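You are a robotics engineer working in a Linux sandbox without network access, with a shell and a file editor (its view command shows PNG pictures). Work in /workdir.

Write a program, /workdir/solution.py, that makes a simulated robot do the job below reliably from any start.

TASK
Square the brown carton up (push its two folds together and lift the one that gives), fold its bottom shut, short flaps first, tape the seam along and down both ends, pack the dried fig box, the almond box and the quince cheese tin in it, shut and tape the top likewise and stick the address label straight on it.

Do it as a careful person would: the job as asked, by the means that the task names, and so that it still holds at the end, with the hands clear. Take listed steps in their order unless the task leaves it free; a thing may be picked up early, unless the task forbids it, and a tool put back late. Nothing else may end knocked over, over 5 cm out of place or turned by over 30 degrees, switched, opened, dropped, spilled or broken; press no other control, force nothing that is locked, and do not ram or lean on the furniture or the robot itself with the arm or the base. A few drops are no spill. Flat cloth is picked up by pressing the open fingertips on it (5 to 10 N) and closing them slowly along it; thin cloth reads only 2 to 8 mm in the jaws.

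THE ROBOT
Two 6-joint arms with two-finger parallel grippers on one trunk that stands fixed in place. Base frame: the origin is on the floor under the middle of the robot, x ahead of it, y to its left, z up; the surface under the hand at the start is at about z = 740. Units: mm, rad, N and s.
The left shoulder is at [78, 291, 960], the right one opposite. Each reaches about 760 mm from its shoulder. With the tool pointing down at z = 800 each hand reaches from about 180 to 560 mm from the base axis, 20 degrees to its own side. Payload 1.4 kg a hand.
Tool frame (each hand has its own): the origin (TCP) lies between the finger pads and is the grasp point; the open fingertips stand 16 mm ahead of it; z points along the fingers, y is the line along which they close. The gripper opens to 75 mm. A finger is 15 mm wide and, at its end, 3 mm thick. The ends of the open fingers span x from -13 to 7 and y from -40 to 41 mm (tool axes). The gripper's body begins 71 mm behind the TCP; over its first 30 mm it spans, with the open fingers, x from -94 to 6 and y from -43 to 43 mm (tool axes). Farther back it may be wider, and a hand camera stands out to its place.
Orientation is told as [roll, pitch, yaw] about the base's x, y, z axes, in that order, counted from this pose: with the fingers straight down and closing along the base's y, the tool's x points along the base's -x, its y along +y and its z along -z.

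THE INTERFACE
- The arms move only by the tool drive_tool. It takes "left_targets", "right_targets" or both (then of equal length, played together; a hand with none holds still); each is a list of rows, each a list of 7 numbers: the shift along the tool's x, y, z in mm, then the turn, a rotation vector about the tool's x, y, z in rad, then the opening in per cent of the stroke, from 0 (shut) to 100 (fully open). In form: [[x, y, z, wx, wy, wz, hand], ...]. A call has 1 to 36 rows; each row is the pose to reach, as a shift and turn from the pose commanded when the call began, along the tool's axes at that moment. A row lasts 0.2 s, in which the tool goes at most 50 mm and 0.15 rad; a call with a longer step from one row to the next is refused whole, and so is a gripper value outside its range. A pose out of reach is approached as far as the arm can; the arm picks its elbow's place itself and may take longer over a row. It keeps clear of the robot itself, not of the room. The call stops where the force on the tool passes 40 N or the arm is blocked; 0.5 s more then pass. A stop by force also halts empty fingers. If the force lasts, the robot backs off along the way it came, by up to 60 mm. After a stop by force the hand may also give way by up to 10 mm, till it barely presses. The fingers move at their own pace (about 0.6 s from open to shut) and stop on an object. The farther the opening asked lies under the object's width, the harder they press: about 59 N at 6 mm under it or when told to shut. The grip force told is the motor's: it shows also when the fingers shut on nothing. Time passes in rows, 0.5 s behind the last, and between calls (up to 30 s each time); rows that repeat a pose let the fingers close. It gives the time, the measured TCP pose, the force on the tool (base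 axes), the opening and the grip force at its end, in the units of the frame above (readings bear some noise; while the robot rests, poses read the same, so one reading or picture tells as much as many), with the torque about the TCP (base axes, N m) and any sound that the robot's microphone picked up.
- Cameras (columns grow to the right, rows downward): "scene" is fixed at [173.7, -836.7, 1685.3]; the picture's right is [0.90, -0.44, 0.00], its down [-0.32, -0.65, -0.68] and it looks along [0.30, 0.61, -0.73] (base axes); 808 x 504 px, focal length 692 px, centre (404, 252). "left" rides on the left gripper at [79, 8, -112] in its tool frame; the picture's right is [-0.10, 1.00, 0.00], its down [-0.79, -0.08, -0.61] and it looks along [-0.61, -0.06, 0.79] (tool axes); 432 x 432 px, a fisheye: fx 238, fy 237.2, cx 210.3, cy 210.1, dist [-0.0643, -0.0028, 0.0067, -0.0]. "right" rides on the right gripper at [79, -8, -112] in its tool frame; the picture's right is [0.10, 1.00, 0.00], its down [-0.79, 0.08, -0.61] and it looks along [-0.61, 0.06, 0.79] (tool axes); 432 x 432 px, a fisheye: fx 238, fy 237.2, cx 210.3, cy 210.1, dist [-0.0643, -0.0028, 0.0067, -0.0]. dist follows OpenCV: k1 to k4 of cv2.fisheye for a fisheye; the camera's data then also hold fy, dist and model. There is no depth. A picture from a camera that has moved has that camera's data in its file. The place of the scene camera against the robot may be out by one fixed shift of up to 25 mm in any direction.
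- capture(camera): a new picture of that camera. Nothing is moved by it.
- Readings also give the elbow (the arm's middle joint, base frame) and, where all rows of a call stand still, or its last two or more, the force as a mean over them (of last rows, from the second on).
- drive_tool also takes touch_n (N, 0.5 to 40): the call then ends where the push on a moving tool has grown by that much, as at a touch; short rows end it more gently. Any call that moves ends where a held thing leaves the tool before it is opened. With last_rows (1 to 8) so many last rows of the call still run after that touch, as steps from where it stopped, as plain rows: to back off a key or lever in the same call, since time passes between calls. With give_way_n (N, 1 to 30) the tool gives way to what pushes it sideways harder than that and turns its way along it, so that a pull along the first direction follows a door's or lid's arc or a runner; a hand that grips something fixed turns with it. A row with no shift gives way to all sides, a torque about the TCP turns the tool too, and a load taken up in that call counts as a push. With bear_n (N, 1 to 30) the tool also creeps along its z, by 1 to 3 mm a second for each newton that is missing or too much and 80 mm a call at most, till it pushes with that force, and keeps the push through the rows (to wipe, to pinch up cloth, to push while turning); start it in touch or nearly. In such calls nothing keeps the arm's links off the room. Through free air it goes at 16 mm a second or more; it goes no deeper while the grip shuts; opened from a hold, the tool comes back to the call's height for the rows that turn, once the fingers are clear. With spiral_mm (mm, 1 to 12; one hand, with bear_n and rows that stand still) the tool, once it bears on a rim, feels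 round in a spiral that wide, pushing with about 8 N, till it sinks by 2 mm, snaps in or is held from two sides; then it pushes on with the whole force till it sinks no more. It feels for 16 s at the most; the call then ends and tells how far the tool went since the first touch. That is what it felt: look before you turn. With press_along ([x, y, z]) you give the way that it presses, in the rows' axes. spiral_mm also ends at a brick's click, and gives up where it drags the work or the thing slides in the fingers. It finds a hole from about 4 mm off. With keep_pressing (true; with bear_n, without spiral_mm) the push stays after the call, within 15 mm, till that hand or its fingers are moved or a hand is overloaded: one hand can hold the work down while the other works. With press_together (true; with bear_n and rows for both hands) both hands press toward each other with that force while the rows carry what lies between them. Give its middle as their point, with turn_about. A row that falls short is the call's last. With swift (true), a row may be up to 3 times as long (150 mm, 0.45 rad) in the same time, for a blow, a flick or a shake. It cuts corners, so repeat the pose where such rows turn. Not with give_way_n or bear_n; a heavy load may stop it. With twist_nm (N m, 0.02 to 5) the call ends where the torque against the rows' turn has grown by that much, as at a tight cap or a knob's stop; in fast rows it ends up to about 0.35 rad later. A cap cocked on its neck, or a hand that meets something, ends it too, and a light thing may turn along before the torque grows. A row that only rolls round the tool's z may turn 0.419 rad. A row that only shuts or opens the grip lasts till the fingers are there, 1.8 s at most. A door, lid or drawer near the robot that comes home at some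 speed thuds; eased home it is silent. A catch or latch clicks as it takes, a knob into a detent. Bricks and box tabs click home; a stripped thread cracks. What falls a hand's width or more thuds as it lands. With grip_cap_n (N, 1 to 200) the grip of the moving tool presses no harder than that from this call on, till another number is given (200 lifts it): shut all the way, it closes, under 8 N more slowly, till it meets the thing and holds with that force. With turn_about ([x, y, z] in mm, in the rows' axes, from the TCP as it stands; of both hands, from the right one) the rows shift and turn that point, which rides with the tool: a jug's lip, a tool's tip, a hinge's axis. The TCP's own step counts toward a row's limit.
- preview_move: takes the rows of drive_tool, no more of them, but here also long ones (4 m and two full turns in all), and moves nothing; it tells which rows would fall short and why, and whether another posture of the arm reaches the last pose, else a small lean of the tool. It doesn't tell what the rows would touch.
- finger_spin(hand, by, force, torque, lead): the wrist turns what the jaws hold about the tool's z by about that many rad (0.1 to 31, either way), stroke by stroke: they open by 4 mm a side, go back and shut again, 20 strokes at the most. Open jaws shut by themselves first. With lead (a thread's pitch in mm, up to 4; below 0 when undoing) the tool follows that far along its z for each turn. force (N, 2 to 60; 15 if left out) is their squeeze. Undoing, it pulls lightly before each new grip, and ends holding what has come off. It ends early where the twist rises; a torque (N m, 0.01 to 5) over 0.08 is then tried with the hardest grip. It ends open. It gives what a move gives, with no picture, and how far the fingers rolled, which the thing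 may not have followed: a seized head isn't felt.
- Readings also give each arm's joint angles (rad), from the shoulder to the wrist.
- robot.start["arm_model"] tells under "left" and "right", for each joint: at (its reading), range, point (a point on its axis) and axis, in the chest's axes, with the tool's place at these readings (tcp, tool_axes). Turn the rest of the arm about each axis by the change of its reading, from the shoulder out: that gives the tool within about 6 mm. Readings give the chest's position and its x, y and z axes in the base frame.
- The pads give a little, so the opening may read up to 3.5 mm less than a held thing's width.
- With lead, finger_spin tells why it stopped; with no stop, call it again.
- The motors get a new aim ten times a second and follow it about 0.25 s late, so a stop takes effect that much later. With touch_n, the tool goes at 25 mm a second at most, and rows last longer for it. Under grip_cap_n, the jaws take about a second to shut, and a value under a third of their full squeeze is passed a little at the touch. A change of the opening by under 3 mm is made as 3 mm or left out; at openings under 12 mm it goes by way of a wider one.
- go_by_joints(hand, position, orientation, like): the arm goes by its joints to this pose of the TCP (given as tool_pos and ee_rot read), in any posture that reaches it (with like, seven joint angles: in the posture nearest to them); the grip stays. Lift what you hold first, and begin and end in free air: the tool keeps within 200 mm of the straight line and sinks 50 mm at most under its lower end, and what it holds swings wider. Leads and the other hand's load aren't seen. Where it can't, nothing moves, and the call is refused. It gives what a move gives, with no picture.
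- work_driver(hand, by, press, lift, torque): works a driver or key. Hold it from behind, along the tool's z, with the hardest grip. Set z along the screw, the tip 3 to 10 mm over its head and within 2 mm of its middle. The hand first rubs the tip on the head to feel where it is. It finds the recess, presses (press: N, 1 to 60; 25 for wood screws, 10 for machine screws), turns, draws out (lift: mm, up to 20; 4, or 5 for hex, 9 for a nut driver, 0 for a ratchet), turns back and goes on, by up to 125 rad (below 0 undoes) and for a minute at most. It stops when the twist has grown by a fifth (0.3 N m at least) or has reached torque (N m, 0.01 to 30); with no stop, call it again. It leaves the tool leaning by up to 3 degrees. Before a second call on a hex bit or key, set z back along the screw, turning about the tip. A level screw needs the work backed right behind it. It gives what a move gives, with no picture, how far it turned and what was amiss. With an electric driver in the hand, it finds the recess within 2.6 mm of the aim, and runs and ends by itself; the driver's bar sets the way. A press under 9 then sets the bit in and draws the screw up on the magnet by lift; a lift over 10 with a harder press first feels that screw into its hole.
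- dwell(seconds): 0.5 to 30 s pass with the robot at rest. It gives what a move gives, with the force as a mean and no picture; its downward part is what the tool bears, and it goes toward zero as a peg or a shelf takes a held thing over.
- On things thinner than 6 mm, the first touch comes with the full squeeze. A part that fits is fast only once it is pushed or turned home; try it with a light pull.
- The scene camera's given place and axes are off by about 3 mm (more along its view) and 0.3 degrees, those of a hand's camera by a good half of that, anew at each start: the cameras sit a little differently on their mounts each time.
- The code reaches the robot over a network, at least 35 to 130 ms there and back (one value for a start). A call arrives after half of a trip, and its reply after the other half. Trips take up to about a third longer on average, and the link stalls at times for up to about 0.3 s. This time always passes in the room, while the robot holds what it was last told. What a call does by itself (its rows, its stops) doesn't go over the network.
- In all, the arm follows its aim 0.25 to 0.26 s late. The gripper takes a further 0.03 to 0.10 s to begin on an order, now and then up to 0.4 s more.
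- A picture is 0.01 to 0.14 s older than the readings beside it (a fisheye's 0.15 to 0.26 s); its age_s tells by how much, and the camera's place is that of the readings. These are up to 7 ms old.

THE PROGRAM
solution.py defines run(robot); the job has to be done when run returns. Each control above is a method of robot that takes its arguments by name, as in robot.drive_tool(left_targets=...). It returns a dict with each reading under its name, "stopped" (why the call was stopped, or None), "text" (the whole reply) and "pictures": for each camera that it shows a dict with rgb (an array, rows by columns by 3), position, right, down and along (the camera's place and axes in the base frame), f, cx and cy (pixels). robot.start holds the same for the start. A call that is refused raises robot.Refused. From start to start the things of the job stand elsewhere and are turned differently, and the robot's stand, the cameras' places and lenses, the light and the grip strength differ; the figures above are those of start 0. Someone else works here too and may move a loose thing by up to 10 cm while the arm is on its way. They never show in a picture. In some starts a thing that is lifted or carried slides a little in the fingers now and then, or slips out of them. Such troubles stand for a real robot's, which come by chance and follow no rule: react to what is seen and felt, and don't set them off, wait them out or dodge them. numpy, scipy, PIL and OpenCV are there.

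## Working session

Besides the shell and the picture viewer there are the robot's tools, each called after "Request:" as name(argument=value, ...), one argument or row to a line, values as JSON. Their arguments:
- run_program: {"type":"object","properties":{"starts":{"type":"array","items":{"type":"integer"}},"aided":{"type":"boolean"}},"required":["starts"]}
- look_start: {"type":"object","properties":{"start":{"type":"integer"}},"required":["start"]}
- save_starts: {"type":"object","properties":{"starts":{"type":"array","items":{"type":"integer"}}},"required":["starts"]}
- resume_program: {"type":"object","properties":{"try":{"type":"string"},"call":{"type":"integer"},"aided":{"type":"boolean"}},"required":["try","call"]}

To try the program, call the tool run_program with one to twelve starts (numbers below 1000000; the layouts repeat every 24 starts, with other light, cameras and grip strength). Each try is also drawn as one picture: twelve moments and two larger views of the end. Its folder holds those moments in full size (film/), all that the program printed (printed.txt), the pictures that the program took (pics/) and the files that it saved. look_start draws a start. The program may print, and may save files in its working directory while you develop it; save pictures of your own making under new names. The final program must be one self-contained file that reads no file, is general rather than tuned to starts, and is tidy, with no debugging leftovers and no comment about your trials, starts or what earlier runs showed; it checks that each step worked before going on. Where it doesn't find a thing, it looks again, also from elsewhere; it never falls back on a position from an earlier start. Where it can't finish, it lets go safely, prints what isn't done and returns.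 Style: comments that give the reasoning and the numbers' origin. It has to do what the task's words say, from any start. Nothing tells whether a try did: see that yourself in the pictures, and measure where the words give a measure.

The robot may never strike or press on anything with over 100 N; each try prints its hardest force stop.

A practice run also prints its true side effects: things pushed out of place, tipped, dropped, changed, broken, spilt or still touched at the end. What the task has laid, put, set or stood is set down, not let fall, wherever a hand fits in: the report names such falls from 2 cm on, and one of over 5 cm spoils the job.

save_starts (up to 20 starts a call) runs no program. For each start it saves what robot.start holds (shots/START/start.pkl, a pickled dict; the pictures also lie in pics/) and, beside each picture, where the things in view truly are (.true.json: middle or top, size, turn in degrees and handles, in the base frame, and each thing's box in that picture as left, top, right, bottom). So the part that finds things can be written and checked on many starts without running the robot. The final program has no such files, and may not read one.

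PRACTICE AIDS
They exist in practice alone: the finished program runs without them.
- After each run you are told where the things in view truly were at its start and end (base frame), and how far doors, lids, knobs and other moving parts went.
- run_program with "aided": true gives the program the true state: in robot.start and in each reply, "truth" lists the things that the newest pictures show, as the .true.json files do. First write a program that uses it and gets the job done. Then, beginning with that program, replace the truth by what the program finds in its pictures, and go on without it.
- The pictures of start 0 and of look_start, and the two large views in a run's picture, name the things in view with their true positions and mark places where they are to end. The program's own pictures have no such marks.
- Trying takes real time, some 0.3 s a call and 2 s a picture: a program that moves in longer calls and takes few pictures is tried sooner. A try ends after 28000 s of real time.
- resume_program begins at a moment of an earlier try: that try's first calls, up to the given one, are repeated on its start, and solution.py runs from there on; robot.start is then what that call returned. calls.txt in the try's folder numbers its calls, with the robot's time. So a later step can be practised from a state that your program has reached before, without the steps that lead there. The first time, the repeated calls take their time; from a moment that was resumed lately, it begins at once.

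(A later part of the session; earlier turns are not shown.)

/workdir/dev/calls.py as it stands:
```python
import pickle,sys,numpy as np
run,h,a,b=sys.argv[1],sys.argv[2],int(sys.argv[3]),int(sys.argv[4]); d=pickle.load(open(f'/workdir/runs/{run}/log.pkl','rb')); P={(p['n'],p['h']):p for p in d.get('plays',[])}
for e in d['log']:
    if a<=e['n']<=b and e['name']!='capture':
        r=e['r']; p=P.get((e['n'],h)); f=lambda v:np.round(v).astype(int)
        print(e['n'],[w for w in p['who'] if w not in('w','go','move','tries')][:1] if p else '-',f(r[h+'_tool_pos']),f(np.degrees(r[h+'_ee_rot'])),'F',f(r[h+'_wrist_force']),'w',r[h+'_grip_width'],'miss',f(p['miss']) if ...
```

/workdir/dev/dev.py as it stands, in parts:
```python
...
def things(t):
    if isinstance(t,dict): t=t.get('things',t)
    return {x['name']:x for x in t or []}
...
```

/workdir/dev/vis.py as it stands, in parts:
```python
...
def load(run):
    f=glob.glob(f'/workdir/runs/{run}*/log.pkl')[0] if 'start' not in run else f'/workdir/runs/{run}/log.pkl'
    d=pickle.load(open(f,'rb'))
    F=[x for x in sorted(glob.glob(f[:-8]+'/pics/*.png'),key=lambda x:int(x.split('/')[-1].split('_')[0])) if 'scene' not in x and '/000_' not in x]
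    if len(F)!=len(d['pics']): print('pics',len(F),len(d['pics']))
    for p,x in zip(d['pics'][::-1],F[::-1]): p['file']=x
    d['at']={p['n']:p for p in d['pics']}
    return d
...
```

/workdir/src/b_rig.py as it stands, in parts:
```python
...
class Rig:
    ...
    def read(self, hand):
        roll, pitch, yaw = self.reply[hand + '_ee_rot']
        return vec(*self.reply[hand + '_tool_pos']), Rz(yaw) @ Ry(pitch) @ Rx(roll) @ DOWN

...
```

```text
truly, at the start (base frame, mm): brown carton middle [390.0, -7.0, 742.0], turned -80.0 degrees; dried fig box middle [284.0, 257.0, 758.0], turned 46.0 degrees; brown carton inside top [341.0, -16.0, 818.0], turned -80.0 degrees; almond box middle [437.0, 194.0, 757.0], turned 87.0 degrees; quince cheese tin middle [252.0, -309.0, 762.0], turned -75.0 degrees; address label middle [530.0, 266.0, 815.0], turned -76.0 degrees; brown carton back bottom flap middle [324.0, -171.0, 751.0], turned to 0.0 degrees (shut 90.0, open 0.0); brown carton right bottom flap middle [333.0, -200.0, 744.0], turned to -0.0 degrees (shut 90.0, open 0.0); brown carton back wall middle [416.0, -155.0, 751.0], turned to 178.0 degrees (shut 90.0, open 0.0); brown carton front bottom flap middle [297.0, -23.0, 742.0], turned to 0.0 degrees (shut 90.0, open 0.0); brown carton right wall middle [421.0, -184.0, 744.0], turned to 2.0 degrees (shut 90.0, open 0.0); brown carton left bottom flap middle [296.0, 7.0, 748.0], turned to 0.0 degrees (shut 90.0, open 0.0); brown carton left wall middle [385.0, 23.0, 748.0], turned to 2.0 degrees (shut 90.0, open 0.0); brown carton back top flap middle [508.0, -138.0, 751.0], turned to 0.0 degrees (shut 90.0, open 0.0); brown carton right top flap middle [510.0, -169.0, 744.0], turned to -0.0 degrees (shut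 90.0, open 0.0); brown carton front top flap middle [482.0, 9.0, 742.0], turned to 0.0 degrees (shut 90.0, open 0.0)
truly, at the end (base frame, mm): brown carton middle [558.0, -100.0, 797.0], turned -88.0 degrees; address label middle [510.0, -103.0, 855.0], turned -178.0 degrees; red tape gun middle [446.0, -357.0, 769.0], turned 24.0 degrees; brown carton right wall middle [486.0, -213.0, 797.0], turned to 87.6 degrees (shut 90.0, open 0.0); brown carton back top flap middle [443.0, -111.0, 853.0], turned to 90.3 degrees (shut 90.0, open 0.0); brown carton back wall middle [405.0, -113.0, 797.0], turned to 92.4 degrees (shut 90.0, open 0.0); label feeder middle [555.0, 273.0, 777.0], turned -76.0 degrees; brown carton front top flap middle [520.0, -102.0, 853.0], turned to 90.2 degrees (shut 90.0, open 0.0); brown carton left top flap middle [480.0, -38.0, 846.0], turned to 94.3 degrees (shut 90.0, open 0.0); brown carton left wall middle [477.0, 0.0, 797.0], turned to 87.6 degrees (shut 90.0, open 0.0)
truly, parts that move: brown carton back bottom flap turns from 90 (shut) to 0 (open) degrees: 0 at the start, -18.9 to 90.4 on the way, 90 at the end; brown carton right bottom flap turns from 90 (shut) to 0 (open) degrees: -0 at the start, -0 to 152.4 on the way, 89.7 at the end; brown carton back wall turns from 90 (shut) to 0 (open) degrees: 178 at the start, 46.1 to 178 on the way, 92.4 at the end; brown carton front bottom flap turns from 90 (shut) to 0 (open) degrees: 0 at the start, -1.3 to 90.5 on the way, 90 at the end; brown carton right wall turns from 90 (shut) to 0 (open) degrees: 2 at the start, 2 to 133.9 on the way, 87.6 at the end; brown carton left bottom flap turns from 90 (shut) to 0 (open) degrees: 0 at the start, 0 to 158.4 on the way, 89.7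 at the end; brown carton left wall turns from 90 (shut) to 0 (open) degrees: 2 at the start, 2 to 133.9 on the way, 87.6 at the end; brown carton back top flap turns from 90 (shut) to 0 (open) degrees: 0 at the start, -1.2 to 90.4 on the way, 90.3 at the end

start 146: the program ran to its end; ended at 1804 s after 803 calls; force stops 0; side effects: none; picture: runs/091_start146/film.png
truly, at the start (base frame, mm): brown carton middle [409.0, -38.0, 742.0], turned -28.0 degrees; dried fig box middle [365.0, 202.0, 758.0], turned -120.0 degrees; brown carton inside top [386.0, -81.0, 818.0], turned -28.0 degrees; almond box middle [463.0, 255.0, 757.0], turned 82.0 degrees; quince cheese tin middle [413.0, -243.0, 762.0], turned -103.0 degrees; address label middle [550.0, 263.0, 815.0], turned -94.0 degrees; brown carton left bottom flap middle [340.0, -102.0, 748.0], turned to 0.0 degrees (shut 90.0, open 0.0); brown carton front bottom flap middle [365.0, -120.0, 742.0], turned to 0.0 degrees (shut 90.0, open 0.0); brown carton left wall middle [383.0, -23.0, 748.0], turned to 2.0 degrees (shut 90.0, open 0.0); brown carton back bottom flap middle [497.0, -191.0, 751.0], turned to 0.0 degrees (shut 90.0, open 0.0); brown carton left top flap middle [426.0, 56.0, 748.0], turned to 0.0 degrees (shut 90.0, open 0.0); brown carton back wall middle [541.0, -109.0, 751.0], turned to 178.0 degrees (shut 90.0, open 0.0); brown carton right bottom flap middle [525.0, -202.0, 744.0], turned to -0.0 degrees (shut 90.0, open 0.0); brown carton front top flap middle [454.0, 45.0, 742.0], turned to 0.0 degrees (shut 90.0, open 0.0); brown carton back top flap middle [586.0, -26.0, 751.0], turned to 0.0 degrees (shut 90.0, open 0.0); red tape gun middle [482.0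, -405.0, 769.0], turned 10.0 degrees
truly, at the end (base frame, mm): brown carton middle [527.0, -104.0, 797.0], turned -86.0 degrees; address label middle [481.0, -107.0, 855.0], turned -176.0 degrees; brown carton right top flap middle [454.0, -181.0, 847.0], turned to 92.7 degrees (shut 90.0, open 0.0); brown carton right wall middle [457.0, -219.0, 797.0], turned to 87.4 degrees (shut 90.0, open 0.0); brown carton back top flap middle [412.0, -118.0, 853.0], turned to 90.2 degrees (shut 90.0, open 0.0); brown carton back wall middle [374.0, -121.0, 797.0], turned to 92.6 degrees (shut 90.0, open 0.0); red tape gun middle [481.0, -408.0, 769.0], turned 10.0 degrees; brown carton front top flap middle [489.0, -107.0, 853.0], turned to 90.2 degrees (shut 90.0, open 0.0); brown carton left top flap middle [448.0, -44.0, 847.0], turned to 93.6 degrees (shut 90.0, open 0.0); label feeder middle [575.0, 262.0, 777.0], turned -94.0 degrees; brown carton left wall middle [444.0, -6.0, 797.0], turned to 87.4 degrees (shut 90.0, open 0.0)
truly, parts that move: brown carton left bottom flap turns from 90 (shut) to 0 (open) degrees: 0 at the start, -0.5 to 158.4 on the way, 89.7 at the end; brown carton front bottom flap turns from 90 (shut) to 0 (open) degrees: 0 at the start, -1.7 to 90.5 on the way, 90 at the end; brown carton left wall turns from 90 (shut) to 0 (open) degrees: 2 at the start, 2 to 135 on the way, 87.4 at the end; brown carton back bottom flap turns from 90 (shut) to 0 (open) degrees: 0 at the start, -14.3 to 90.4 on the way, 90 at the end; brown carton left top flap turns from 90 (shut) to 0 (open) degrees: 0 at the start, 0 to 154.2 on the way, 93.6 at the end; brown carton back wall turns from 90 (shut) to 0 (open) degrees: 178 at the start, 45 to 178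 on the way, 92.6 at the end; brown carton right bottom flap turns from 90 (shut) to 0 (open) degrees: -0 at the start, -0 to 154.9 on the way, 89.7 at the end; brown carton front top flap turns from 90 (shut) to 0 (open) degrees: 0 at the start, -2.2 to 90.4 on the way, 90.2 at the end

start 147: the program ran to its end; ended at 1794 s after 804 calls; force stops 0; side effects: none; picture: runs/091_start147/film.png
truly, at the start (base frame, mm): dried fig box middle [381.0, 88.0, 758.0], turned -175.0 degrees; brown carton inside top [435.0, -66.0, 818.0], turned -108.0 degrees; almond box middle [359.0, 218.0, 757.0], turned 131.0 degrees; quince cheese tin middle [338.0, -350.0, 762.0], turned -105.0 degrees; address label middle [486.0, 229.0, 815.0], turned -59.0 degrees; brown carton back bottom flap middle [347.0, -195.0, 751.0], turned to 0.0 degrees (shut 90.0, open 0.0); brown carton right bottom flap middle [341.0, -225.0, 744.0], turned to -0.0 degrees (shut 90.0, open 0.0); brown carton back wall middle [436.0, -224.0, 751.0], turned to 178.0 degrees (shut 90.0, open 0.0); brown carton front bottom flap middle [393.0, -53.0, 742.0], turned to 0.0 degrees (shut 90.0, open 0.0); brown carton right wall middle [427.0, -253.0, 744.0], turned to 2.0 degrees (shut 90.0, open 0.0); brown carton left bottom flap middle [405.0, -25.0, 748.0], turned to 0.0 degrees (shut 90.0, open 0.0); label feeder middle [508.0, 243.0, 777.0], turned -59.0 degrees; brown carton left wall middle [491.0, -53.0, 748.0], turned to 2.0 degrees (shut 90.0, open 0.0); brown carton back top flap middle [525.0, -253.0, 751.0], turned to 0.0 degrees (shut 90.0, open 0.0); brown carton right top flap middle [512.0, -280.0, 744.0], turned to -0.0 degrees (shut 90.0, open 0.0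); brown carton front top flap middle [571.0, -110.0, 742.0], turned to 0.0 degrees (shut 90.0, open 0.0)
truly, at the end (base frame, mm): address label middle [471.0, -106.0, 855.0], turned -178.0 degrees; brown carton right wall middle [448.0, -217.0, 797.0], turned to 88.1 degrees (shut 90.0, open 0.0); brown carton back top flap middle [404.0, -115.0, 853.0], turned to 90.3 degrees (shut 90.0, open 0.0); brown carton back wall middle [366.0, -117.0, 797.0], turned to 91.9 degrees (shut 90.0, open 0.0); label feeder middle [508.0, 243.0, 777.0], turned -59.0 degrees; brown carton front top flap middle [481.0, -106.0, 853.0], turned to 90.3 degrees (shut 90.0, open 0.0); red tape gun middle [512.0, -503.0, 769.0], turned 24.0 degrees
truly, parts that move: brown carton back bottom flap turns from 90 (shut) to 0 (open) degrees: 0 at the start, -20 to 90.4 on the way, 90 at the end; brown carton right bottom flap turns from 90 (shut) to 0 (open) degrees: -0 at the start, -0 to 155.3 on the way, 89.7 at the end; brown carton back wall turns from 90 (shut) to 0 (open) degrees: 178 at the start, 46.2 to 178 on the way, 91.9 at the end; brown carton front bottom flap turns from 90 (shut) to 0 (open) degrees: 0 at the start, -2.4 to 90.5 on the way, 90 at the end; brown carton right wall turns from 90 (shut) to 0 (open) degrees: 2 at the start, 2 to 133.8 on the way, 88.1 at the end; brown carton left bottom flap turns from 90 (shut) to 0 (open) degrees: 0 at the start, -0.1 to 158.3 on the way, 89.7 at the end; brown carton left wall turns from 90 (shut) to 0 (open) degrees: 2 at the start, 2 to 133.8 on the way, 88.1 at the end; brown carton back top flap turns from 90 (shut) to 0 (open) degrees: 0 at the start, -0.9 to 90.5 on the way, 90.3 at the end

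start 148: the program ran to its end; ended at 1708 s after 761 calls; force stops 0; side effects: none; picture: runs/091_start148/film.png
truly, at the start (base frame, mm): brown carton middle [393.0, -6.0, 742.0], turned -105.0 degrees; dried fig box middle [434.0, 231.0, 758.0], turned 115.0 degrees; brown carton inside top [345.0, 7.0, 818.0], turned -105.0 degrees; almond box middle [365.0, 349.0, 757.0], turned 23.0 degrees; quince cheese tin middle [297.0, -309.0, 762.0], turned -113.0 degrees; address label middle [572.0, 267.0, 815.0], turned -70.0 degrees; brown carton back wall middle [355.0, -151.0, 751.0], turned to 178.0 degrees (shut 90.0, open 0.0); brown carton back bottom flap middle [264.0, -127.0, 751.0], turned to 0.0 degrees (shut 90.0, open 0.0); brown carton right wall middle [347.0, -180.0, 744.0], turned to 2.0 degrees (shut 90.0, open 0.0); brown carton right bottom flap middle [260.0, -157.0, 744.0], turned to -0.0 degrees (shut 90.0, open 0.0); brown carton back top flap middle [446.0, -175.0, 751.0], turned to 0.0 degrees (shut 90.0, open 0.0); brown carton front bottom flap middle [302.0, 18.0, 742.0], turned to 0.0 degrees (shut 90.0, open 0.0); brown carton right top flap middle [434.0, -203.0, 744.0], turned to -0.0 degrees (shut 90.0, open 0.0); brown carton left wall middle [401.0, 23.0, 748.0], turned to 2.0 degrees (shut 90.0, open 0.0); brown carton left bottom flap middle [314.0, 46.0, 748.0], turned to 0.0 degrees (shut 90.0, open 0.0); brown carton front top flap middle [484.0, -30.0, 742.0], turned to 0.0 degrees (shut 90.0, open 0.0)
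truly, at the end (base frame, mm): brown carton middle [550.0, -95.0, 797.0], turned -86.0 degrees; address label middle [505.0, -96.0, 855.0], turned -177.0 degrees; brown carton right wall middle [481.0, -209.0, 797.0], turned to 88.6 degrees (shut 90.0, open 0.0); brown carton back top flap middle [435.0, -107.0, 853.0], turned to 90.2 degrees (shut 90.0, open 0.0); brown carton back wall middle [397.0, -110.0, 797.0], turned to 91.4 degrees (shut 90.0, open 0.0); red tape gun middle [506.0, -377.0, 769.0], turned -5.0 degrees; brown carton front top flap middle [512.0, -98.0, 853.0], turned to 90.2 degrees (shut 90.0, open 0.0); brown carton left top flap middle [469.0, -34.0, 849.0], turned to 89.9 degrees (shut 90.0, open 0.0); label feeder middle [596.0, 276.0, 777.0], turned -70.0 degrees; brown carton left wall middle [465.0, 4.0, 797.0], turned to 88.6 degrees (shut 90.0, open 0.0)
truly, parts that move: brown carton back wall turns from 90 (shut) to 0 (open) degrees: 178 at the start, 45 to 178 on the way, 91.4 at the end; brown carton back bottom flap turns from 90 (shut) to 0 (open) degrees: 0 at the start, -18.6 to 90.5 on the way, 90 at the end; brown carton right wall turns from 90 (shut) to 0 (open) degrees: 2 at the start, 2 to 135 on the way, 88.6 at the end; brown carton right bottom flap turns from 90 (shut) to 0 (open) degrees: -0 at the start, -0 to 155.3 on the way, 89.7 at the end; brown carton back top flap turns from 90 (shut) to 0 (open) degrees: 0 at the start, -1 to 90.4 on the way, 90.2 at the end; brown carton front bottom flap turns from 90 (shut) to 0 (open) degrees: 0 at the start, -1.7 to 90.5 on the way, 90 at the end; brown carton right top flap turns from 90 (shut) to 0 (open) degrees: -0 at the start, -0 to 152.4 on the way, 92.4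 at the end; brown carton left wall turns from 90 (shut) to 0 (open) degrees: 2 at the start, 2 to 135 on the way, 88.6 at the end

start 149: the program ran to its end; ended at 1744 s after 786 calls; force stops 0; side effects: parcel almonds on the floor; parcel almonds was dropped, not set down; picture: runs/091_start149/film.png
truly, at the start (base frame, mm): brown carton middle [493.0, -60.0, 742.0], turned -59.0 degrees; dried fig box middle [426.0, 212.0, 758.0], turned -62.0 degrees; brown carton inside top [451.0, -86.0, 818.0], turned -59.0 degrees; almond box middle [483.0, 339.0, 757.0], turned 179.0 degrees; quince cheese tin middle [409.0, -233.0, 762.0], turned -91.0 degrees; address label middle [651.0, 280.0, 815.0], turned -85.0 degrees; brown carton left bottom flap middle [401.0, -81.0, 748.0], turned to 0.0 degrees (shut 90.0, open 0.0); brown carton front bottom flap middle [413.0, -109.0, 742.0], turned to 0.0 degrees (shut 90.0, open 0.0); brown carton left wall middle [478.0, -34.0, 748.0], turned to 2.0 degrees (shut 90.0, open 0.0); brown carton back bottom flap middle [492.0, -237.0, 751.0], turned to 0.0 degrees (shut 90.0, open 0.0); brown carton left top flap middle [555.0, 12.0, 748.0], turned to 0.0 degrees (shut 90.0, open 0.0); brown carton right bottom flap middle [511.0, -261.0, 744.0], turned to -0.0 degrees (shut 90.0, open 0.0); brown carton front top flap middle [574.0, -11.0, 742.0], turned to 0.0 degrees (shut 90.0, open 0.0); brown carton back wall middle [572.0, -188.0, 751.0], turned to 178.0 degrees (shut 90.0, open 0.0); brown carton back top flap middle [652.0, -139.0, 751.0], turned to 0.0 degrees (shut 90.0, open 0.0)
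truly, at the end (base frame, mm): brown carton middle [532.0, -105.0, 797.0], turned -89.0 degrees; almond box middle [387.0, 85.0, 17.0], turned 22.0 degrees; address label middle [487.0, -118.0, 855.0], turned -179.0 degrees; brown carton right top flap middle [456.0, -178.0, 847.0], turned to 93.2 degrees (shut 90.0, open 0.0); brown carton right wall middle [458.0, -216.0, 797.0], turned to 87.7 degrees (shut 90.0, open 0.0); brown carton back top flap middle [417.0, -113.0, 853.0], turned to 90.2 degrees (shut 90.0, open 0.0); brown carton back wall middle [379.0, -114.0, 797.0], turned to 92.3 degrees (shut 90.0, open 0.0); brown carton front top flap middle [494.0, -106.0, 853.0], turned to 90.2 degrees (shut 90.0, open 0.0); brown carton left top flap middle [455.0, -41.0, 846.0], turned to 94.3 degrees (shut 90.0, open 0.0); brown carton left wall middle [453.0, -3.0, 797.0], turned to 87.7 degrees (shut 90.0, open 0.0); label feeder middle [677.0, 283.0, 777.0], turned -85.0 degrees; red tape gun middle [649.0, -371.0, 769.0], turned -13.0 degrees
truly, parts that move: brown carton left bottom flap turns from 90 (shut) to 0 (open) degrees: 0 at the start, 0 to 154.6 on the way, 89.7 at the end; brown carton front bottom flap turns from 90 (shut) to 0 (open) degrees: 0 at the start, -1.9 to 90.4 on the way, 90 at the end; brown carton left wall turns from 90 (shut) to 0 (open) degrees: 2 at the start, 2 to 134.3 on the way, 87.7 at the end; brown carton back bottom flap turns from 90 (shut) to 0 (open) degrees: 0 at the start, -14.9 to 90.4 on the way, 90 at the end; brown carton left top flap turns from 90 (shut) to 0 (open) degrees: 0 at the start, -0.8 to 155.5 on the way, 94.3 at the end; brown carton right bottom flap turns from 90 (shut) to 0 (open) degrees: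 -0 at the start, -0.1 to 156.9 on the way, 89.7 at the end; brown carton front top flap turns from 90 (shut) to 0 (open) degrees: 0 at the start, -1.3 to 90.5 on the way, 90.2 at the end; brown carton back wall turns from 90 (shut) to 0 (open) degrees: 178 at the start, 45.7 to 178 on the way, 92.3 at the end

start 150: the program ran to its end; ended at 1765 s after 798 calls; force stops 0; side effects: none; picture: runs/091_start150/film.png
truly, at the start (base frame, mm): dried fig box middle [353.0, 113.0, 758.0], turned -84.0 degrees; brown carton inside top [440.0, -55.0, 818.0], turned -90.0 degrees; almond box middle [417.0, 288.0, 757.0], turned -80.0 degrees; quince cheese tin middle [385.0, -385.0, 762.0], turned -90.0 degrees; address label middle [595.0, 200.0, 815.0], turned -90.0 degrees; brown carton back bottom flap middle [396.0, -205.0, 751.0], turned to 0.0 degrees (shut 90.0, open 0.0); brown carton front bottom flap middle [396.0, -55.0, 742.0], turned to 0.0 degrees (shut 90.0, open 0.0); brown carton right bottom flap middle [400.0, -235.0, 744.0], turned to -0.0 degrees (shut 90.0, open 0.0); brown carton left bottom flap middle [400.0, -25.0, 748.0], turned to 0.0 degrees (shut 90.0, open 0.0); brown carton back wall middle [490.0, -205.0, 751.0], turned to 178.0 degrees (shut 90.0, open 0.0); brown carton right wall middle [490.0, -235.0, 744.0], turned to 2.0 degrees (shut 90.0, open 0.0); brown carton left wall middle [490.0, -25.0, 748.0], turned to 2.0 degrees (shut 90.0, open 0.0); brown carton back top flap middle [584.0, -205.0, 751.0], turned to 0.0 degrees (shut 90.0, open 0.0); brown carton right top flap middle [580.0, -235.0, 744.0], turned to -0.0 degrees (shut 90.0, open 0.0); brown carton front top flap middle [584.0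, -55.0, 742.0], turned to 0.0 degrees (shut 90.0, open 0.0); brown carton left top flap middle [580.0, -25.0, 748.0], turned to 0.0 degrees (shut 90.0, open 0.0)
truly, at the end (base frame, mm): brown carton middle [536.0, -99.0, 797.0], turned -88.0 degrees; address label middle [488.0, -99.0, 855.0], turned -178.0 degrees; brown carton right top flap middle [460.0, -173.0, 848.0], turned to 92.3 degrees (shut 90.0, open 0.0); brown carton right wall middle [463.0, -211.0, 797.0], turned to 87.5 degrees (shut 90.0, open 0.0); brown carton back top flap middle [421.0, -109.0, 853.0], turned to 90.2 degrees (shut 90.0, open 0.0); brown carton back wall middle [382.0, -110.0, 797.0], turned to 92.5 degrees (shut 90.0, open 0.0); brown carton front top flap middle [497.0, -100.0, 853.0], turned to 90.3 degrees (shut 90.0, open 0.0); red tape gun middle [518.0, -466.0, 769.0], turned 10.0 degrees; brown carton left top flap middle [458.0, -36.0, 847.0], turned to 93.6 degrees (shut 90.0, open 0.0); label feeder middle [621.0, 200.0, 777.0], turned -90.0 degrees; brown carton left wall middle [455.0, 2.0, 797.0], turned to 87.5 degrees (shut 90.0, open 0.0)
truly, parts that move: brown carton back bottom flap turns from 90 (shut) to 0 (open) degrees: 0 at the start, -15.7 to 90.4 on the way, 90 at the end; brown carton front bottom flap turns from 90 (shut) to 0 (open) degrees: 0 at the start, -1.4 to 90.5 on the way, 90 at the end; brown carton right bottom flap turns from 90 (shut) to 0 (open) degrees: -0 at the start, -0 to 154.8 on the way, 89.7 at the end; brown carton left bottom flap turns from 90 (shut) to 0 (open) degrees: 0 at the start, -0.3 to 154.9 on the way, 89.7 at the end; brown carton back wall turns from 90 (shut) to 0 (open) degrees: 178 at the start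, 45 to 178 on the way, 92.5 at the end; brown carton right wall turns from 90 (shut) to 0 (open) degrees: 2 at the start, 2 to 135 on the way, 87.5 at the end; brown carton left wall turns from 90 (shut) to 0 (open) degrees: 2 at the start, 2 to 135 on the way, 87.5 at the end; brown carton back top flap turns from 90 (shut) to 0 (open) degrees: 0 at the start, -0.9 to 90.4 on the way, 90.2 at the end

start 151: the program ran to its end; ended at 1646 s after 723 calls; force stops 0; side effects: none; picture: runs/091_start151/film.png
truly, at the start (base frame, mm): brown carton middle [426.0, 23.0, 742.0], turned -96.0 degrees; dried fig box middle [354.0, 251.0, 758.0], turned -103.0 degrees; brown carton inside top [377.0, 29.0, 818.0], turned -96.0 degrees; almond box middle [325.0, 392.0, 757.0], turned -41.0 degrees; quince cheese tin middle [341.0, -250.0, 762.0], turned -82.0 degrees; address label middle [542.0, 301.0, 815.0], turned -115.0 degrees; brown carton back bottom flap middle [317.0, -116.0, 751.0], turned to 0.0 degrees (shut 90.0, open 0.0); brown carton front bottom flap middle [333.0, 33.0, 742.0], turned to 0.0 degrees (shut 90.0, open 0.0); brown carton left bottom flap middle [340.0, 63.0, 748.0], turned to 0.0 degrees (shut 90.0, open 0.0); brown carton right bottom flap middle [318.0, -146.0, 744.0], turned to -0.0 degrees (shut 90.0, open 0.0); brown carton back wall middle [411.0, -126.0, 751.0], turned to 178.0 degrees (shut 90.0, open 0.0); label feeder middle [566.0, 291.0, 777.0], turned -115.0 degrees; brown carton left wall middle [429.0, 53.0, 748.0], turned to 2.0 degrees (shut 90.0, open 0.0); brown carton right wall middle [407.0, -156.0, 744.0], turned to 2.0 degrees (shut 90.0, open 0.0); brown carton back top flap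 middle [504.0, -135.0, 751.0], turned to 0.0 degrees (shut 90.0, open 0.0); brown carton front top flap middle [519.0, 14.0, 742.0], turned to 0.0 degrees (shut 90.0, open 0.0)
truly, at the end (base frame, mm): address label middle [500.0, -105.0, 855.0], turned -176.0 degrees; brown carton right wall middle [473.0, -219.0, 797.0], turned to 87.5 degrees (shut 90.0, open 0.0); brown carton back top flap middle [427.0, -119.0, 853.0], turned to 90.2 degrees (shut 90.0, open 0.0); brown carton back wall middle [388.0, -122.0, 797.0], turned to 92.5 degrees (shut 90.0, open 0.0); brown carton front top flap middle [503.0, -107.0, 853.0], turned to 90.2 degrees (shut 90.0, open 0.0); label feeder middle [566.0, 291.0, 777.0], turned -115.0 degrees; brown carton left top flap middle [461.0, -44.0, 847.0], turned to 93.6 degrees (shut 90.0, open 0.0); red tape gun middle [569.0, -371.0, 769.0], turned 5.0 degrees; brown carton left wall middle [457.0, -6.0, 797.0], turned to 87.5 degrees (shut 90.0, open 0.0)
truly, parts that move: brown carton back bottom flap turns from 90 (shut) to 0 (open) degrees: 0 at the start, -19.6 to 90.4 on the way, 90 at the end; brown carton front bottom flap turns from 90 (shut) to 0 (open) degrees: 0 at the start, -1.4 to 90.4 on the way, 90 at the end; brown carton left bottom flap turns from 90 (shut) to 0 (open) degrees: 0 at the start, 0 to 151.7 on the way, 89.7 at the end; brown carton right bottom flap turns from 90 (shut) to 0 (open) degrees: -0 at the start, -0 to 155.1 on the way, 89.7 at the end; brown carton back wall turns from 90 (shut) to 0 (open) degrees: 178 at the start, 45.1 to 178 on the way, 92.5 at the end; brown carton left wall turns from 90 (shut) to 0 (open) degrees: 2 at the start, 2 to 134.9 on the way, 87.5 at the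 end; brown carton right wall turns from 90 (shut) to 0 (open) degrees: 2 at the start, 2 to 134.9 on the way, 87.5 at the end; brown carton back top flap turns from 90 (shut) to 0 (open) degrees: 0 at the start, -0.7 to 90.4 on the way, 90.2 at the end

start 152: the program ran to its end; ended at 1748 s after 754 calls; force stops 0; side effects: none; picture: runs/091_start152/film.png
truly, at the start (base frame, mm): brown carton middle [490.0, 45.0, 742.0], turned -90.0 degrees; dried fig box middle [466.0, 405.0, 758.0], turned -166.0 degrees; brown carton inside top [440.0, 45.0, 818.0], turned -90.0 degrees; almond box middle [386.0, 232.0, 757.0], turned -84.0 degrees; quince cheese tin middle [385.0, -285.0, 762.0], turned -90.0 degrees; address label middle [595.0, 300.0, 815.0], turned -90.0 degrees; brown carton back bottom flap middle [396.0, -105.0, 751.0], turned to 0.0 degrees (shut 90.0, open 0.0); brown carton front bottom flap middle [396.0, 45.0, 742.0], turned to 0.0 degrees (shut 90.0, open 0.0); brown carton back wall middle [490.0, -105.0, 751.0], turned to 178.0 degrees (shut 90.0, open 0.0); brown carton left bottom flap middle [400.0, 75.0, 748.0], turned to 0.0 degrees (shut 90.0, open 0.0); brown carton left wall middle [490.0, 75.0, 748.0], turned to 2.0 degrees (shut 90.0, open 0.0); brown carton back top flap middle [584.0, -105.0, 751.0], turned to 0.0 degrees (shut 90.0, open 0.0); brown carton front top flap middle [584.0, 45.0, 742.0], turned to 0.0 degrees (shut 90.0, open 0.0); brown carton left top flap middle [580.0, 75.0, 748.0], turned to 0.0 degrees (shut 90.0, open 0.0); red tape gun middle [514.0, -366.0, 769.0], turned 10.0 degrees
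truly, at the end (base frame, mm): brown carton middle [544.0, -106.0, 797.0], turned -89.0 degrees; address label middle [499.0, -107.0, 855.0], turned -179.0 degrees; brown carton right wall middle [470.0, -218.0, 797.0], turned to 87.4 degrees (shut 90.0, open 0.0); brown carton back top flap middle [428.0, -115.0, 853.0], turned to 90.0 degrees (shut 90.0, open 0.0); brown carton back wall middle [390.0, -116.0, 797.0], turned to 92.6 degrees (shut 90.0, open 0.0); red tape gun middle [515.0, -367.0, 769.0], turned 9.0 degrees; brown carton front top flap middle [505.0, -107.0, 853.0], turned to 90.1 degrees (shut 90.0, open 0.0); brown carton left top flap middle [467.0, -42.0, 848.0], turned to 91.1 degrees (shut 90.0, open 0.0); label feeder middle [621.0, 300.0, 777.0], turned -90.0 degrees; brown carton left wall middle [464.0, -4.0, 797.0], turned to 87.4 degrees (shut 90.0, open 0.0)
truly, parts that move: brown carton back bottom flap turns from 90 (shut) to 0 (open) degrees: 0 at the start, -17.4 to 90.3 on the way, 90 at the end; brown carton front bottom flap turns from 90 (shut) to 0 (open) degrees: 0 at the start, -1.3 to 90.4 on the way, 90 at the end; brown carton back wall turns from 90 (shut) to 0 (open) degrees: 178 at the start, 45.4 to 178 on the way, 92.6 at the end; brown carton left bottom flap turns from 90 (shut) to 0 (open) degrees: 0 at the start, -0.1 to 151.6 on the way, 89.7 at the end; brown carton left wall turns from 90 (shut) to 0 (open) degrees: 2 at the start, 2 to 134.6 on the way, 87.4 at the end; brown carton back top flap turns from 90 (shut) to 0 (open) degrees: 0 at the start, -0.7 to 90.4 on the way, 90 at the end; brown carton front top flap turns from 90 (shut) to 0 (open) degrees: 0 at the start, -2.3 to 90.4 on the way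, 90.1 at the end; brown carton left top flap turns from 90 (shut) to 0 (open) degrees: 0 at the start, 0 to 150.3 on the way, 91.1 at the end

start 153: the program ran to its end; ended at 1743 s after 771 calls; force stops 0; side effects: none; picture: runs/091_start153/film.png
truly, at the start (base frame, mm): dried fig box middle [446.0, 145.0, 758.0], turned 178.0 degrees; brown carton inside top [410.0, -26.0, 818.0], turned -91.0 degrees; almond box middle [586.0, 146.0, 757.0], turned -34.0 degrees; quince cheese tin middle [350.0, -302.0, 762.0], turned -99.0 degrees; address label middle [593.0, 296.0, 815.0], turned -90.0 degrees; brown carton front bottom flap middle [366.0, -25.0, 742.0], turned to 0.0 degrees (shut 90.0, open 0.0); brown carton back bottom flap middle [365.0, -175.0, 751.0], turned to 0.0 degrees (shut 90.0, open 0.0); brown carton left bottom flap middle [370.0, 5.0, 748.0], turned to 0.0 degrees (shut 90.0, open 0.0); brown carton left wall middle [460.0, 4.0, 748.0], turned to 2.0 degrees (shut 90.0, open 0.0); brown carton back wall middle [458.0, -176.0, 751.0], turned to 178.0 degrees (shut 90.0, open 0.0); brown carton right wall middle [458.0, -207.0, 744.0], turned to 2.0 degrees (shut 90.0, open 0.0); brown carton left top flap middle [550.0, 3.0, 748.0], turned to 0.0 degrees (shut 90.0, open 0.0); brown carton front top flap middle [554.0, -27.0, 742.0], turned to 0.0 degrees (shut 90.0, open 0.0); brown carton back top flap middle [552.0, -177.0, 751.0], turned to 0.0 degrees (shut 90.0, open 0.0); label feeder middle [619.0, 296.0, 777.0], turned -90.0 degrees
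truly, at the end (base frame, mm): address label middle [487.0, -108.0, 855.0], turned -177.0 degrees; brown carton right wall middle [463.0, -218.0, 797.0], turned to 87.6 degrees (shut 90.0, open 0.0); brown carton back top flap middle [418.0, -116.0, 853.0], turned to 90.2 degrees (shut 90.0, open 0.0); brown carton back wall middle [380.0, -118.0, 797.0], turned to 92.4 degrees (shut 90.0, open 0.0); brown carton front top flap middle [495.0, -106.0, 853.0], turned to 90.2 degrees (shut 90.0, open 0.0); brown carton left top flap middle [454.0, -42.0, 848.0], turned to 91.6 degrees (shut 90.0, open 0.0); red tape gun middle [591.0, -392.0, 769.0], turned 24.0 degrees; label feeder middle [619.0, 296.0, 777.0], turned -90.0 degrees; brown carton left wall middle [450.0, -4.0, 797.0], turned to 87.6 degrees (shut 90.0, open 0.0)
truly, parts that move: brown carton front bottom flap turns from 90 (shut) to 0 (open) degrees: 0 at the start, -1.7 to 90.4 on the way, 90 at the end; brown carton back bottom flap turns from 90 (shut) to 0 (open) degrees: 0 at the start, -16.3 to 90.4 on the way, 90 at the end; brown carton left bottom flap turns from 90 (shut) to 0 (open) degrees: 0 at the start, 0 to 151 on the way, 89.7 at the end; brown carton left wall turns from 90 (shut) to 0 (open) degrees: 2 at the start, 2 to 135 on the way, 87.6 at the end; brown carton back wall turns from 90 (shut) to 0 (open) degrees: 178 at the start, 45 to 178 on the way, 92.4 at the end; brown carton right wall turns from 90 (shut) to 0 (open) degrees: 2 at the start, 2 to 135 on the way, 87.6 at the end; brown carton left top flap turns from 90 (shut) to 0 (open) degrees: 0 at the start, 0 to 151.1 on the way, 91.6 at the end; brown carton front top flap turns from 90 (shut) to 0 (open) degrees: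 0 at the start, -1.9 to 90.4 on the way, 90.2 at the end
```

```bash
cd /workdir && dev/S 091; grep -n "pack" runs/091_start149/log.txt | head; sed -n '/^pack almond/,/^pack tin/p' runs/091_start149/log.txt | cut -c1-200 | head -50
```

```text
144 x t=1674 calls 755 cpu 60 tapes 2  [ 5.2, -33. , 0.3] , -0.4 
145 x t=1735 calls 784 cpu 66 tapes 2  [ 2.3, -28.6, 0.4] , -0.4  
    take tin#64: tin is not in right hand 
    take tin#75: tin keeps being moved 
    shift_open#420: carton keeps being moved
146 x t=1804 calls 803 cpu 63 tapes 2  [ 3.5, -30.6, 0.4] , 0.3  
    search#465: almond keeps being moved 
    bend_long#621: row 32 (left hand): arm was blocked
147 x t=1794 calls 804 cpu 67 tapes 2  [ 2.8, -28.7, 0.4] , -1.0 
148 x t=1708 calls 761 cpu 62 tapes 2  [ 4.1, -32. , 0.4] , -1.3 
149 x t=1744 calls 786 cpu 62 tapes 2  [ -9.2, -31.3, 0.4] , -0.3  
    take almond#483: thud, thud, thud
150 x t=1765 calls 798 cpu 62 tapes 2  [ 4.4, -29.2, 0.3] , 0.0  
    shift_open#598: carton does not go to its place
151 x t=1646 calls 723 cpu 56 tapes 2  [ 5.1, -35.7, 0.3] , -0.3 
152 x t=1748 calls 754 cpu 63 tapes 2  [ 3.2, -32.2, 0.4] , -0.4 
153 x t=1743 calls 771 cpu 59 tapes 2  [ 1.1, -30.6, 0.4] , -0.3  
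    take fig#422: row 6 (left hand): held thing left tool
218 x t=1811 calls 816 cpu 69 tapes 2  [ 3.8, -30.6, 0.4] , -0.5  
    bend_long#632: row 32 (left hand): arm was blocked
221 x t=1853 calls 814 cpu 65 tapes 2  [ -0.6, -31.5, 0.3] , -0.4  
    search#55: gun keeps being moved 
    take almond#476: almond keeps being moved
169:pack fig ([425  20] -14d) t=943 #428
185:pack almond ([425  20] -14d) t=1017 #464
197:pack tin ([ 461 -110] 4d) t=1057 #485
212:== mark packed call 521 t=1133 cpu 43
311:The parcel is packed, taped and labelled.
pack almond ([425  20] -14d) t=1017 #464
  shift_open ([425  20] -14d) 20 t=1017 #464
  set_aside almond .. t=1017 #464
     choose l 1.00 (almond@[415 360]-200)
   choose l 1.00 (almond@[415 360]-200)
  take left almond ([-26   0  17] R) t=1017 #464
     [#468] almond@[412 359]-20 err [-5.  -2.1 -0.4] 1.1
     [#475 l] c=[430  25 797] yaw -14.4 skew 93 UP n-0 l-0 f1 r-1 m97 s0.78 | err [ 1 -4  0] [-0.1 -0.2  0.2] sk1 0 -0 -0 -1
   choose l 1.00 (0d 0d 0d 1)
   >> #483 t=1056 heard : thud, thud, thud
     [#485 l] c=[425  27 797] yaw -13.9 skew 92 UP n0 l-1 f1 r-3 m227 s0.67 | err [ 0 -4  0] [-0.2 -0.   1. ] sk0 1 -0 0 -3
== mark almond call 485 t=1057 cpu 41
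pack tin ([ 461 -110] 4d) t=1057 #485
```

```bash
cd /workdir && python3 dev/calls.py 091_start149 left 468 485; python3 - <<'E'
exec(open('/workdir/dev/vis.py').read())
d=load('091_start149')
for p in d['pics']:
    if 466<p['n']<490: print(p['n'],p['file'].split('/')[-1],{k:v for k,v in things(p['truth']).items() if k in('almond',)})
E
sed -n '/^def grip_on/,/^def set_aside/p' src/g_start.py
```

```text
469 ['take'] [437 349 768] [ -1  14 -24] F [2 0 2] w 74.8 miss [-1  1  0] 
470 - [436 349 766] [ -1  14 -23] F [0 1 1] w 49.7 miss  
471 ['take'] [436 349 806] [ -1  15 -24] F [ 0  0 -3] w 49.7 miss [-3  0 -2] 
472 ['travel'] [416  -9 991] [-14  20  67] F [ 4 -1  1] w 49.7 miss [0 0 1] 
473 ['settle'] [414  -9 988] [-13  20  68] F [2 1 0] w 49.7 miss [-1  1 -2] 
476 ['stow'] [405 -12 877] [-11  20  68] F [0 0 1] w 49.7 miss [ 0 -1  1] 
477 ['stow'] [394 -10 837] [-8 21 69] F [-1  1  0] w 49.7 miss [ 0 -2  1] 
478 ['settle'] [393 -10 836] [-8 21 69] F [-2  1  1] w 49.7 miss [-1 -2  0] 
479 ['stow'] [394 -10 819] [-8 21 69] F [1 0 4] w 49.7 miss [ 0 -2  7] 
480 ['stow'] [394 -11 818] [-8 21 69] F [0 3 9] w 49.7 miss [ 0 -3 21] 
481 ['stow'] [394 -10 805] [-8 21 69] F [0 2 6] w 58.8 miss [-1 -3  8] 
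482 ['stow'] [418  -6 954] [-12  18  68] F [ 1 -1 -3] w 58.8 miss [ -1   6 -12] 
483 ['travel'] [331 208 942] [-40  64  73] F [ 2  3 -1] w 74.8 miss [-1  0 -1] thud, thud, thud
484 - [331 208 942] [-40  64  74] F [ 2  2 -1] w 74.8 miss  
468 520_left.png {}
474 526_left.png {}
475 527_left.png {}
485 538_left.png {}
489 542_left.png {}
def grip_on(size, pitch, off, tilt=0.0):
    """The hand's pose in the frame of a box or tin: across its width, with the tips 16 mm below its top."""
    R = Rx(tilt) @ axes(vec(np.sin(pitch), 0, -np.cos(pitch)), X)
    return vec(off, 0, size[2] / 2 - 16) - R @ TIP, R


def aligned(grip):
    """The grip once the thing is off the table, where the flat jaws turn it parallel to themselves."""
    return grip[0], axes(grip[1][:, 2] * (1, 0, 1), grip[1][:, 0] * (1, 0, 1))


def on_thing(thing, grip, above=0.0, gap=None):
    return to(thing.p + thing.R @ grip[0] + Z * above, thing.R @ grip[1], gap)


def down_to(thing, grip):
    return [on_thing(thing, grip, 70), on_thing(thing, grip)]


def carry(rig, hand, name, grip):
    """Tells the arm what it holds: its width, its weight, and balls that cover it."""
    arm, inside = rig.arm[hand], lambda p: (p - grip[0]) @ grip[1]
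    if name == 'gun':
        balls, arm.width, arm.load, arm.spot = GUN_BALLS, HANDLE_WIDTH, (4.3, inside(vec(0, -15, 0))), inside(ROLLER)
    else:
        x, y, r = GOODS[name] / 2
        balls = np.array([(a, b, 0, r + 2) for a in np.linspace(r - x, x - r, 4) for b in (r - y, y - r)])
        arm.width, arm.load = 2 * y, (1.5, inside(NOTHING))
    arm.holding, arm.grip, arm.held = name, grip, np.c_[inside(balls[:, :3]), balls[:, 3]]


def measure_grip(rig, hand):
    """Sees how the held thing lies in the hand now: between flat jaws it can slide two ways and pivot."""
    arm = rig.arm[hand]
    name, (place, turn) = arm.holding, arm.grip
    rig.check_grip(hand, name)
    if name == 'gun' and turn[0, 0] > 0:      # it faces the roll, which alone has edge enough to tell a wide pivot
        colour, shape, pivots = 'brown', ROLL, np.arange(-20, 21, 10) * DEG
    else:                                     # in the hand's shade, yellow looks brown
        colour, shape, pivots = 'brown' if name == 'tin' else KINDS[name].colour, KINDS[name].shape, (0,)
    picture = snap(rig, hand, True)
    p, R = arm.pose(picture.reading + arm.offset)

    def seen(x):
        own = R @ rot(vec(0, x[3], 0)) @ turn.T
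        return placed(shape, p + R @ x[:3] - own @ place, own)

    fit = max((refine(picture, colour, seen, (slide, 0, 0, pivot), (6, 1.5, 3, 0.08), 12)
               for slide, pivot in product((0, -12, 12, -24, 24), pivots)), key=lambda fit: fit.score)
    if fit.share > 0.72 and fit.matched > 9:
        turn = turn @ rot(vec(0, -fit.x[3], 0))
        carry(rig, hand, name, (place - turn @ fit.x[:3], turn))


def has_slid(arm, grip):
    """Whether the held thing lies more than 12 mm or 14 degrees off this grip; the long gun may only pivot by 7."""
    limit = 7 * DEG if arm.holding == 'gun' else 14 * DEG
    return arm.holding and (norm(arm.grip[0] - grip[0]) > 12 or norm(rotvec(arm.grip[1] @ grip[1].T)) > limit)


def opening_for(name):
    return 50 if name == 'gun' else OPEN


def take(rig, hand, name, grip):
    """Lifts a thing off the table. The card boxes and the tin get half the grip that the gun needs."""
    rig.rest(OTHER[hand])
    rig.come(hand, on_thing(rig.things[name], grip, 70, opening_for(name)))
    thing = find(rig, hand, name)
    rig.move(hand, on_thing(thing, grip, 45), on_thing(thing, grip), speed=12, hold=1)
    rig.grip(hand, 0, 200 if name == 'gun' else 30)
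    carry(rig, hand, name, aligned(grip))
    try:
        rig.check_grip(hand, name)
    except Retry:
        rig.arm[hand].empty()
        rig.grip(hand, opening_for(name))
        rig.move(hand, on_thing(thing, grip, 70), speed=12)
        raise
    rig.homes.setdefault(name, thing)
    rig.move(hand, on_thing(thing, grip, 40), speed=10, hold=1)
    rig.check_grip(hand, name)


def put(rig, hand, thing):
    """Sets the held thing down where `thing` says. The arm takes off its weight before the fingers open."""
    rig.come(hand, on_thing(thing, rig.arm[hand].grip, 40))
    measure_grip(rig, hand)
    grip = rig.arm[hand].grip
    rig.move(hand, on_thing(thing, grip, 25), on_thing(thing, grip, 1), speed=7)
    rig.arm[hand].empty()
    rig.move(hand, to(), hold=1)
    rig.grip(hand, opening_for(thing.name))
    rig.things[thing.name] = thing
    rig.move(hand, on_thing(thing, grip, 70), speed=20)


def put_back(rig, hand):
    """Empties a hand that trouble has left holding something: where it was taken, or as near as the grip now allows."""
    arm, others, options = rig.arm[hand], rig.room(), []
    if arm.holding not in rig.things:
        return
    was = rig.things[arm.holding]
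    for x, y, turn in product((0, -40, 40, -80, 80), (0, -40, 40, -80, 80), range(-180, 180, 20)):
        thing = was.at(was.p + vec(x, y, 0), was.yaw + turn * DEG)
        cost = crowding(outline([thing]), others, 10) + overhang(rig, thing.p[None], 60)
        options.append((cost + np.hypot(x, y) / 100 + abs(turn) / 150, thing))
    plan = lambda thing: [on_thing(thing, arm.grip, height) for height in (70, 15)]
    put(rig, hand, *rig.choose(hand, options, plan, others, opening_for(was.name), room=3, other=False)[1])


def both_ends(thing):
    """A box looks the same from both ends, a tin from all sides."""
    return [thing.at(thing.p, thing.yaw + turn * DEG) for turn in range(0, 360, 20 if thing.name == 'tin' else 180)]


def best_end(rig, name, grip):
    """The share of its margins that the hand keeps in this grip, and the thing as seen from the end that is best."""
    options = [(0, thing) for thing in both_ends(rig.things[name])]
    share, (thing,) = rig.choose(OWNER[name], options, lambda t: down_to(t, grip), rig.room([name]), OPEN, other=False)
    return share, thing


def pull_out(rig, name):
    """Slides one of the goods away from what hems it in, under the shut fingertips."""
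    hand, thing, others = OWNER[name], rig.things[name], rig.room([name])
    points, top = outline([thing]), thing.p + Z * GOODS[name][2] / 2
    by = min((level(a * DEG) * far for a, far in product(range(0, 360, 15), (30, 50, 70, 90))),
             key=lambda by: sum(crowding(points + by * t, others, 45 * t) for t in (0.3, 0.6, 1))
             + overhang(rig, points + by, 15) + norm(by) / 300)

    def ways(R):
        stages = [(0, 50, None), (0, 8, None), (0, 0, None), (0, -1, -6 * Z), (1, -1, -6 * Z + 2.5 * unit(by)),
                  (1, 0, NOTHING), (1, 50, None)]
        return [tip_at(top + by * t + Z * height, R, TIP_END, 0, push) for t, height, push in stages]

    options = [(np.hypot(a, b) / 100, rot(vec(a, b, 0) * DEG) @ Rz(roll * DEG) @ DOWN)
               for a, b, roll in product((0, -10, 10, -20, 20), (0, -10, 10, -20, 20), range(-180, 180, 30))]
    rig.arm[hand].spot = TIP_END
    R, = rig.choose(hand, options, ways, others, 0, room=12, other=False)[1]
    rig.rest(OTHER[hand])
    rig.come(hand, ways(R)[0])
    top += (find(rig, hand, name).p - thing.p) * (1, 1, 0)
    rig.move(hand, *ways(R)[1:], speed=6, hold=1)
    rig.things[name] = thing.at(thing.p + by, thing.yaw)
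    rig.things[name] = search(rig, hand, name, thing.p + by)


def easiest_grip(rig, name):
    """The grip on one of the goods that leaves the hand most room, 3 mm at least, and not under the label's end."""
    for _ in range(3):
        options = [(abs(pitch) / 150 + abs(off) / 200 + abs(tilt) / 40, thing,
                    grip_on(GOODS[name], pitch * DEG, off, tilt * DEG))
                   for thing, pitch, off, tilt in product(both_ends(rig.things[name]), (0, -15, 15, -30), (0, -20, 20),
                                                          (0, -10, 10))
                   if name != 'tin' or not (off or tilt)]
        share, (rig.things[name], grip) = rig.choose(OWNER[name], options, down_to, rig.room([name]), OPEN, other=False)
        if share > 3 / 8 and not crowding(outline([rig.things[name]]), [rig.things['label']], 5):
            return grip
        pull_out(rig, name)
    raise GiveUp(f'the hand has no room to take the {name}')


@persistent
def set_aside(rig, name, keep_out):
```

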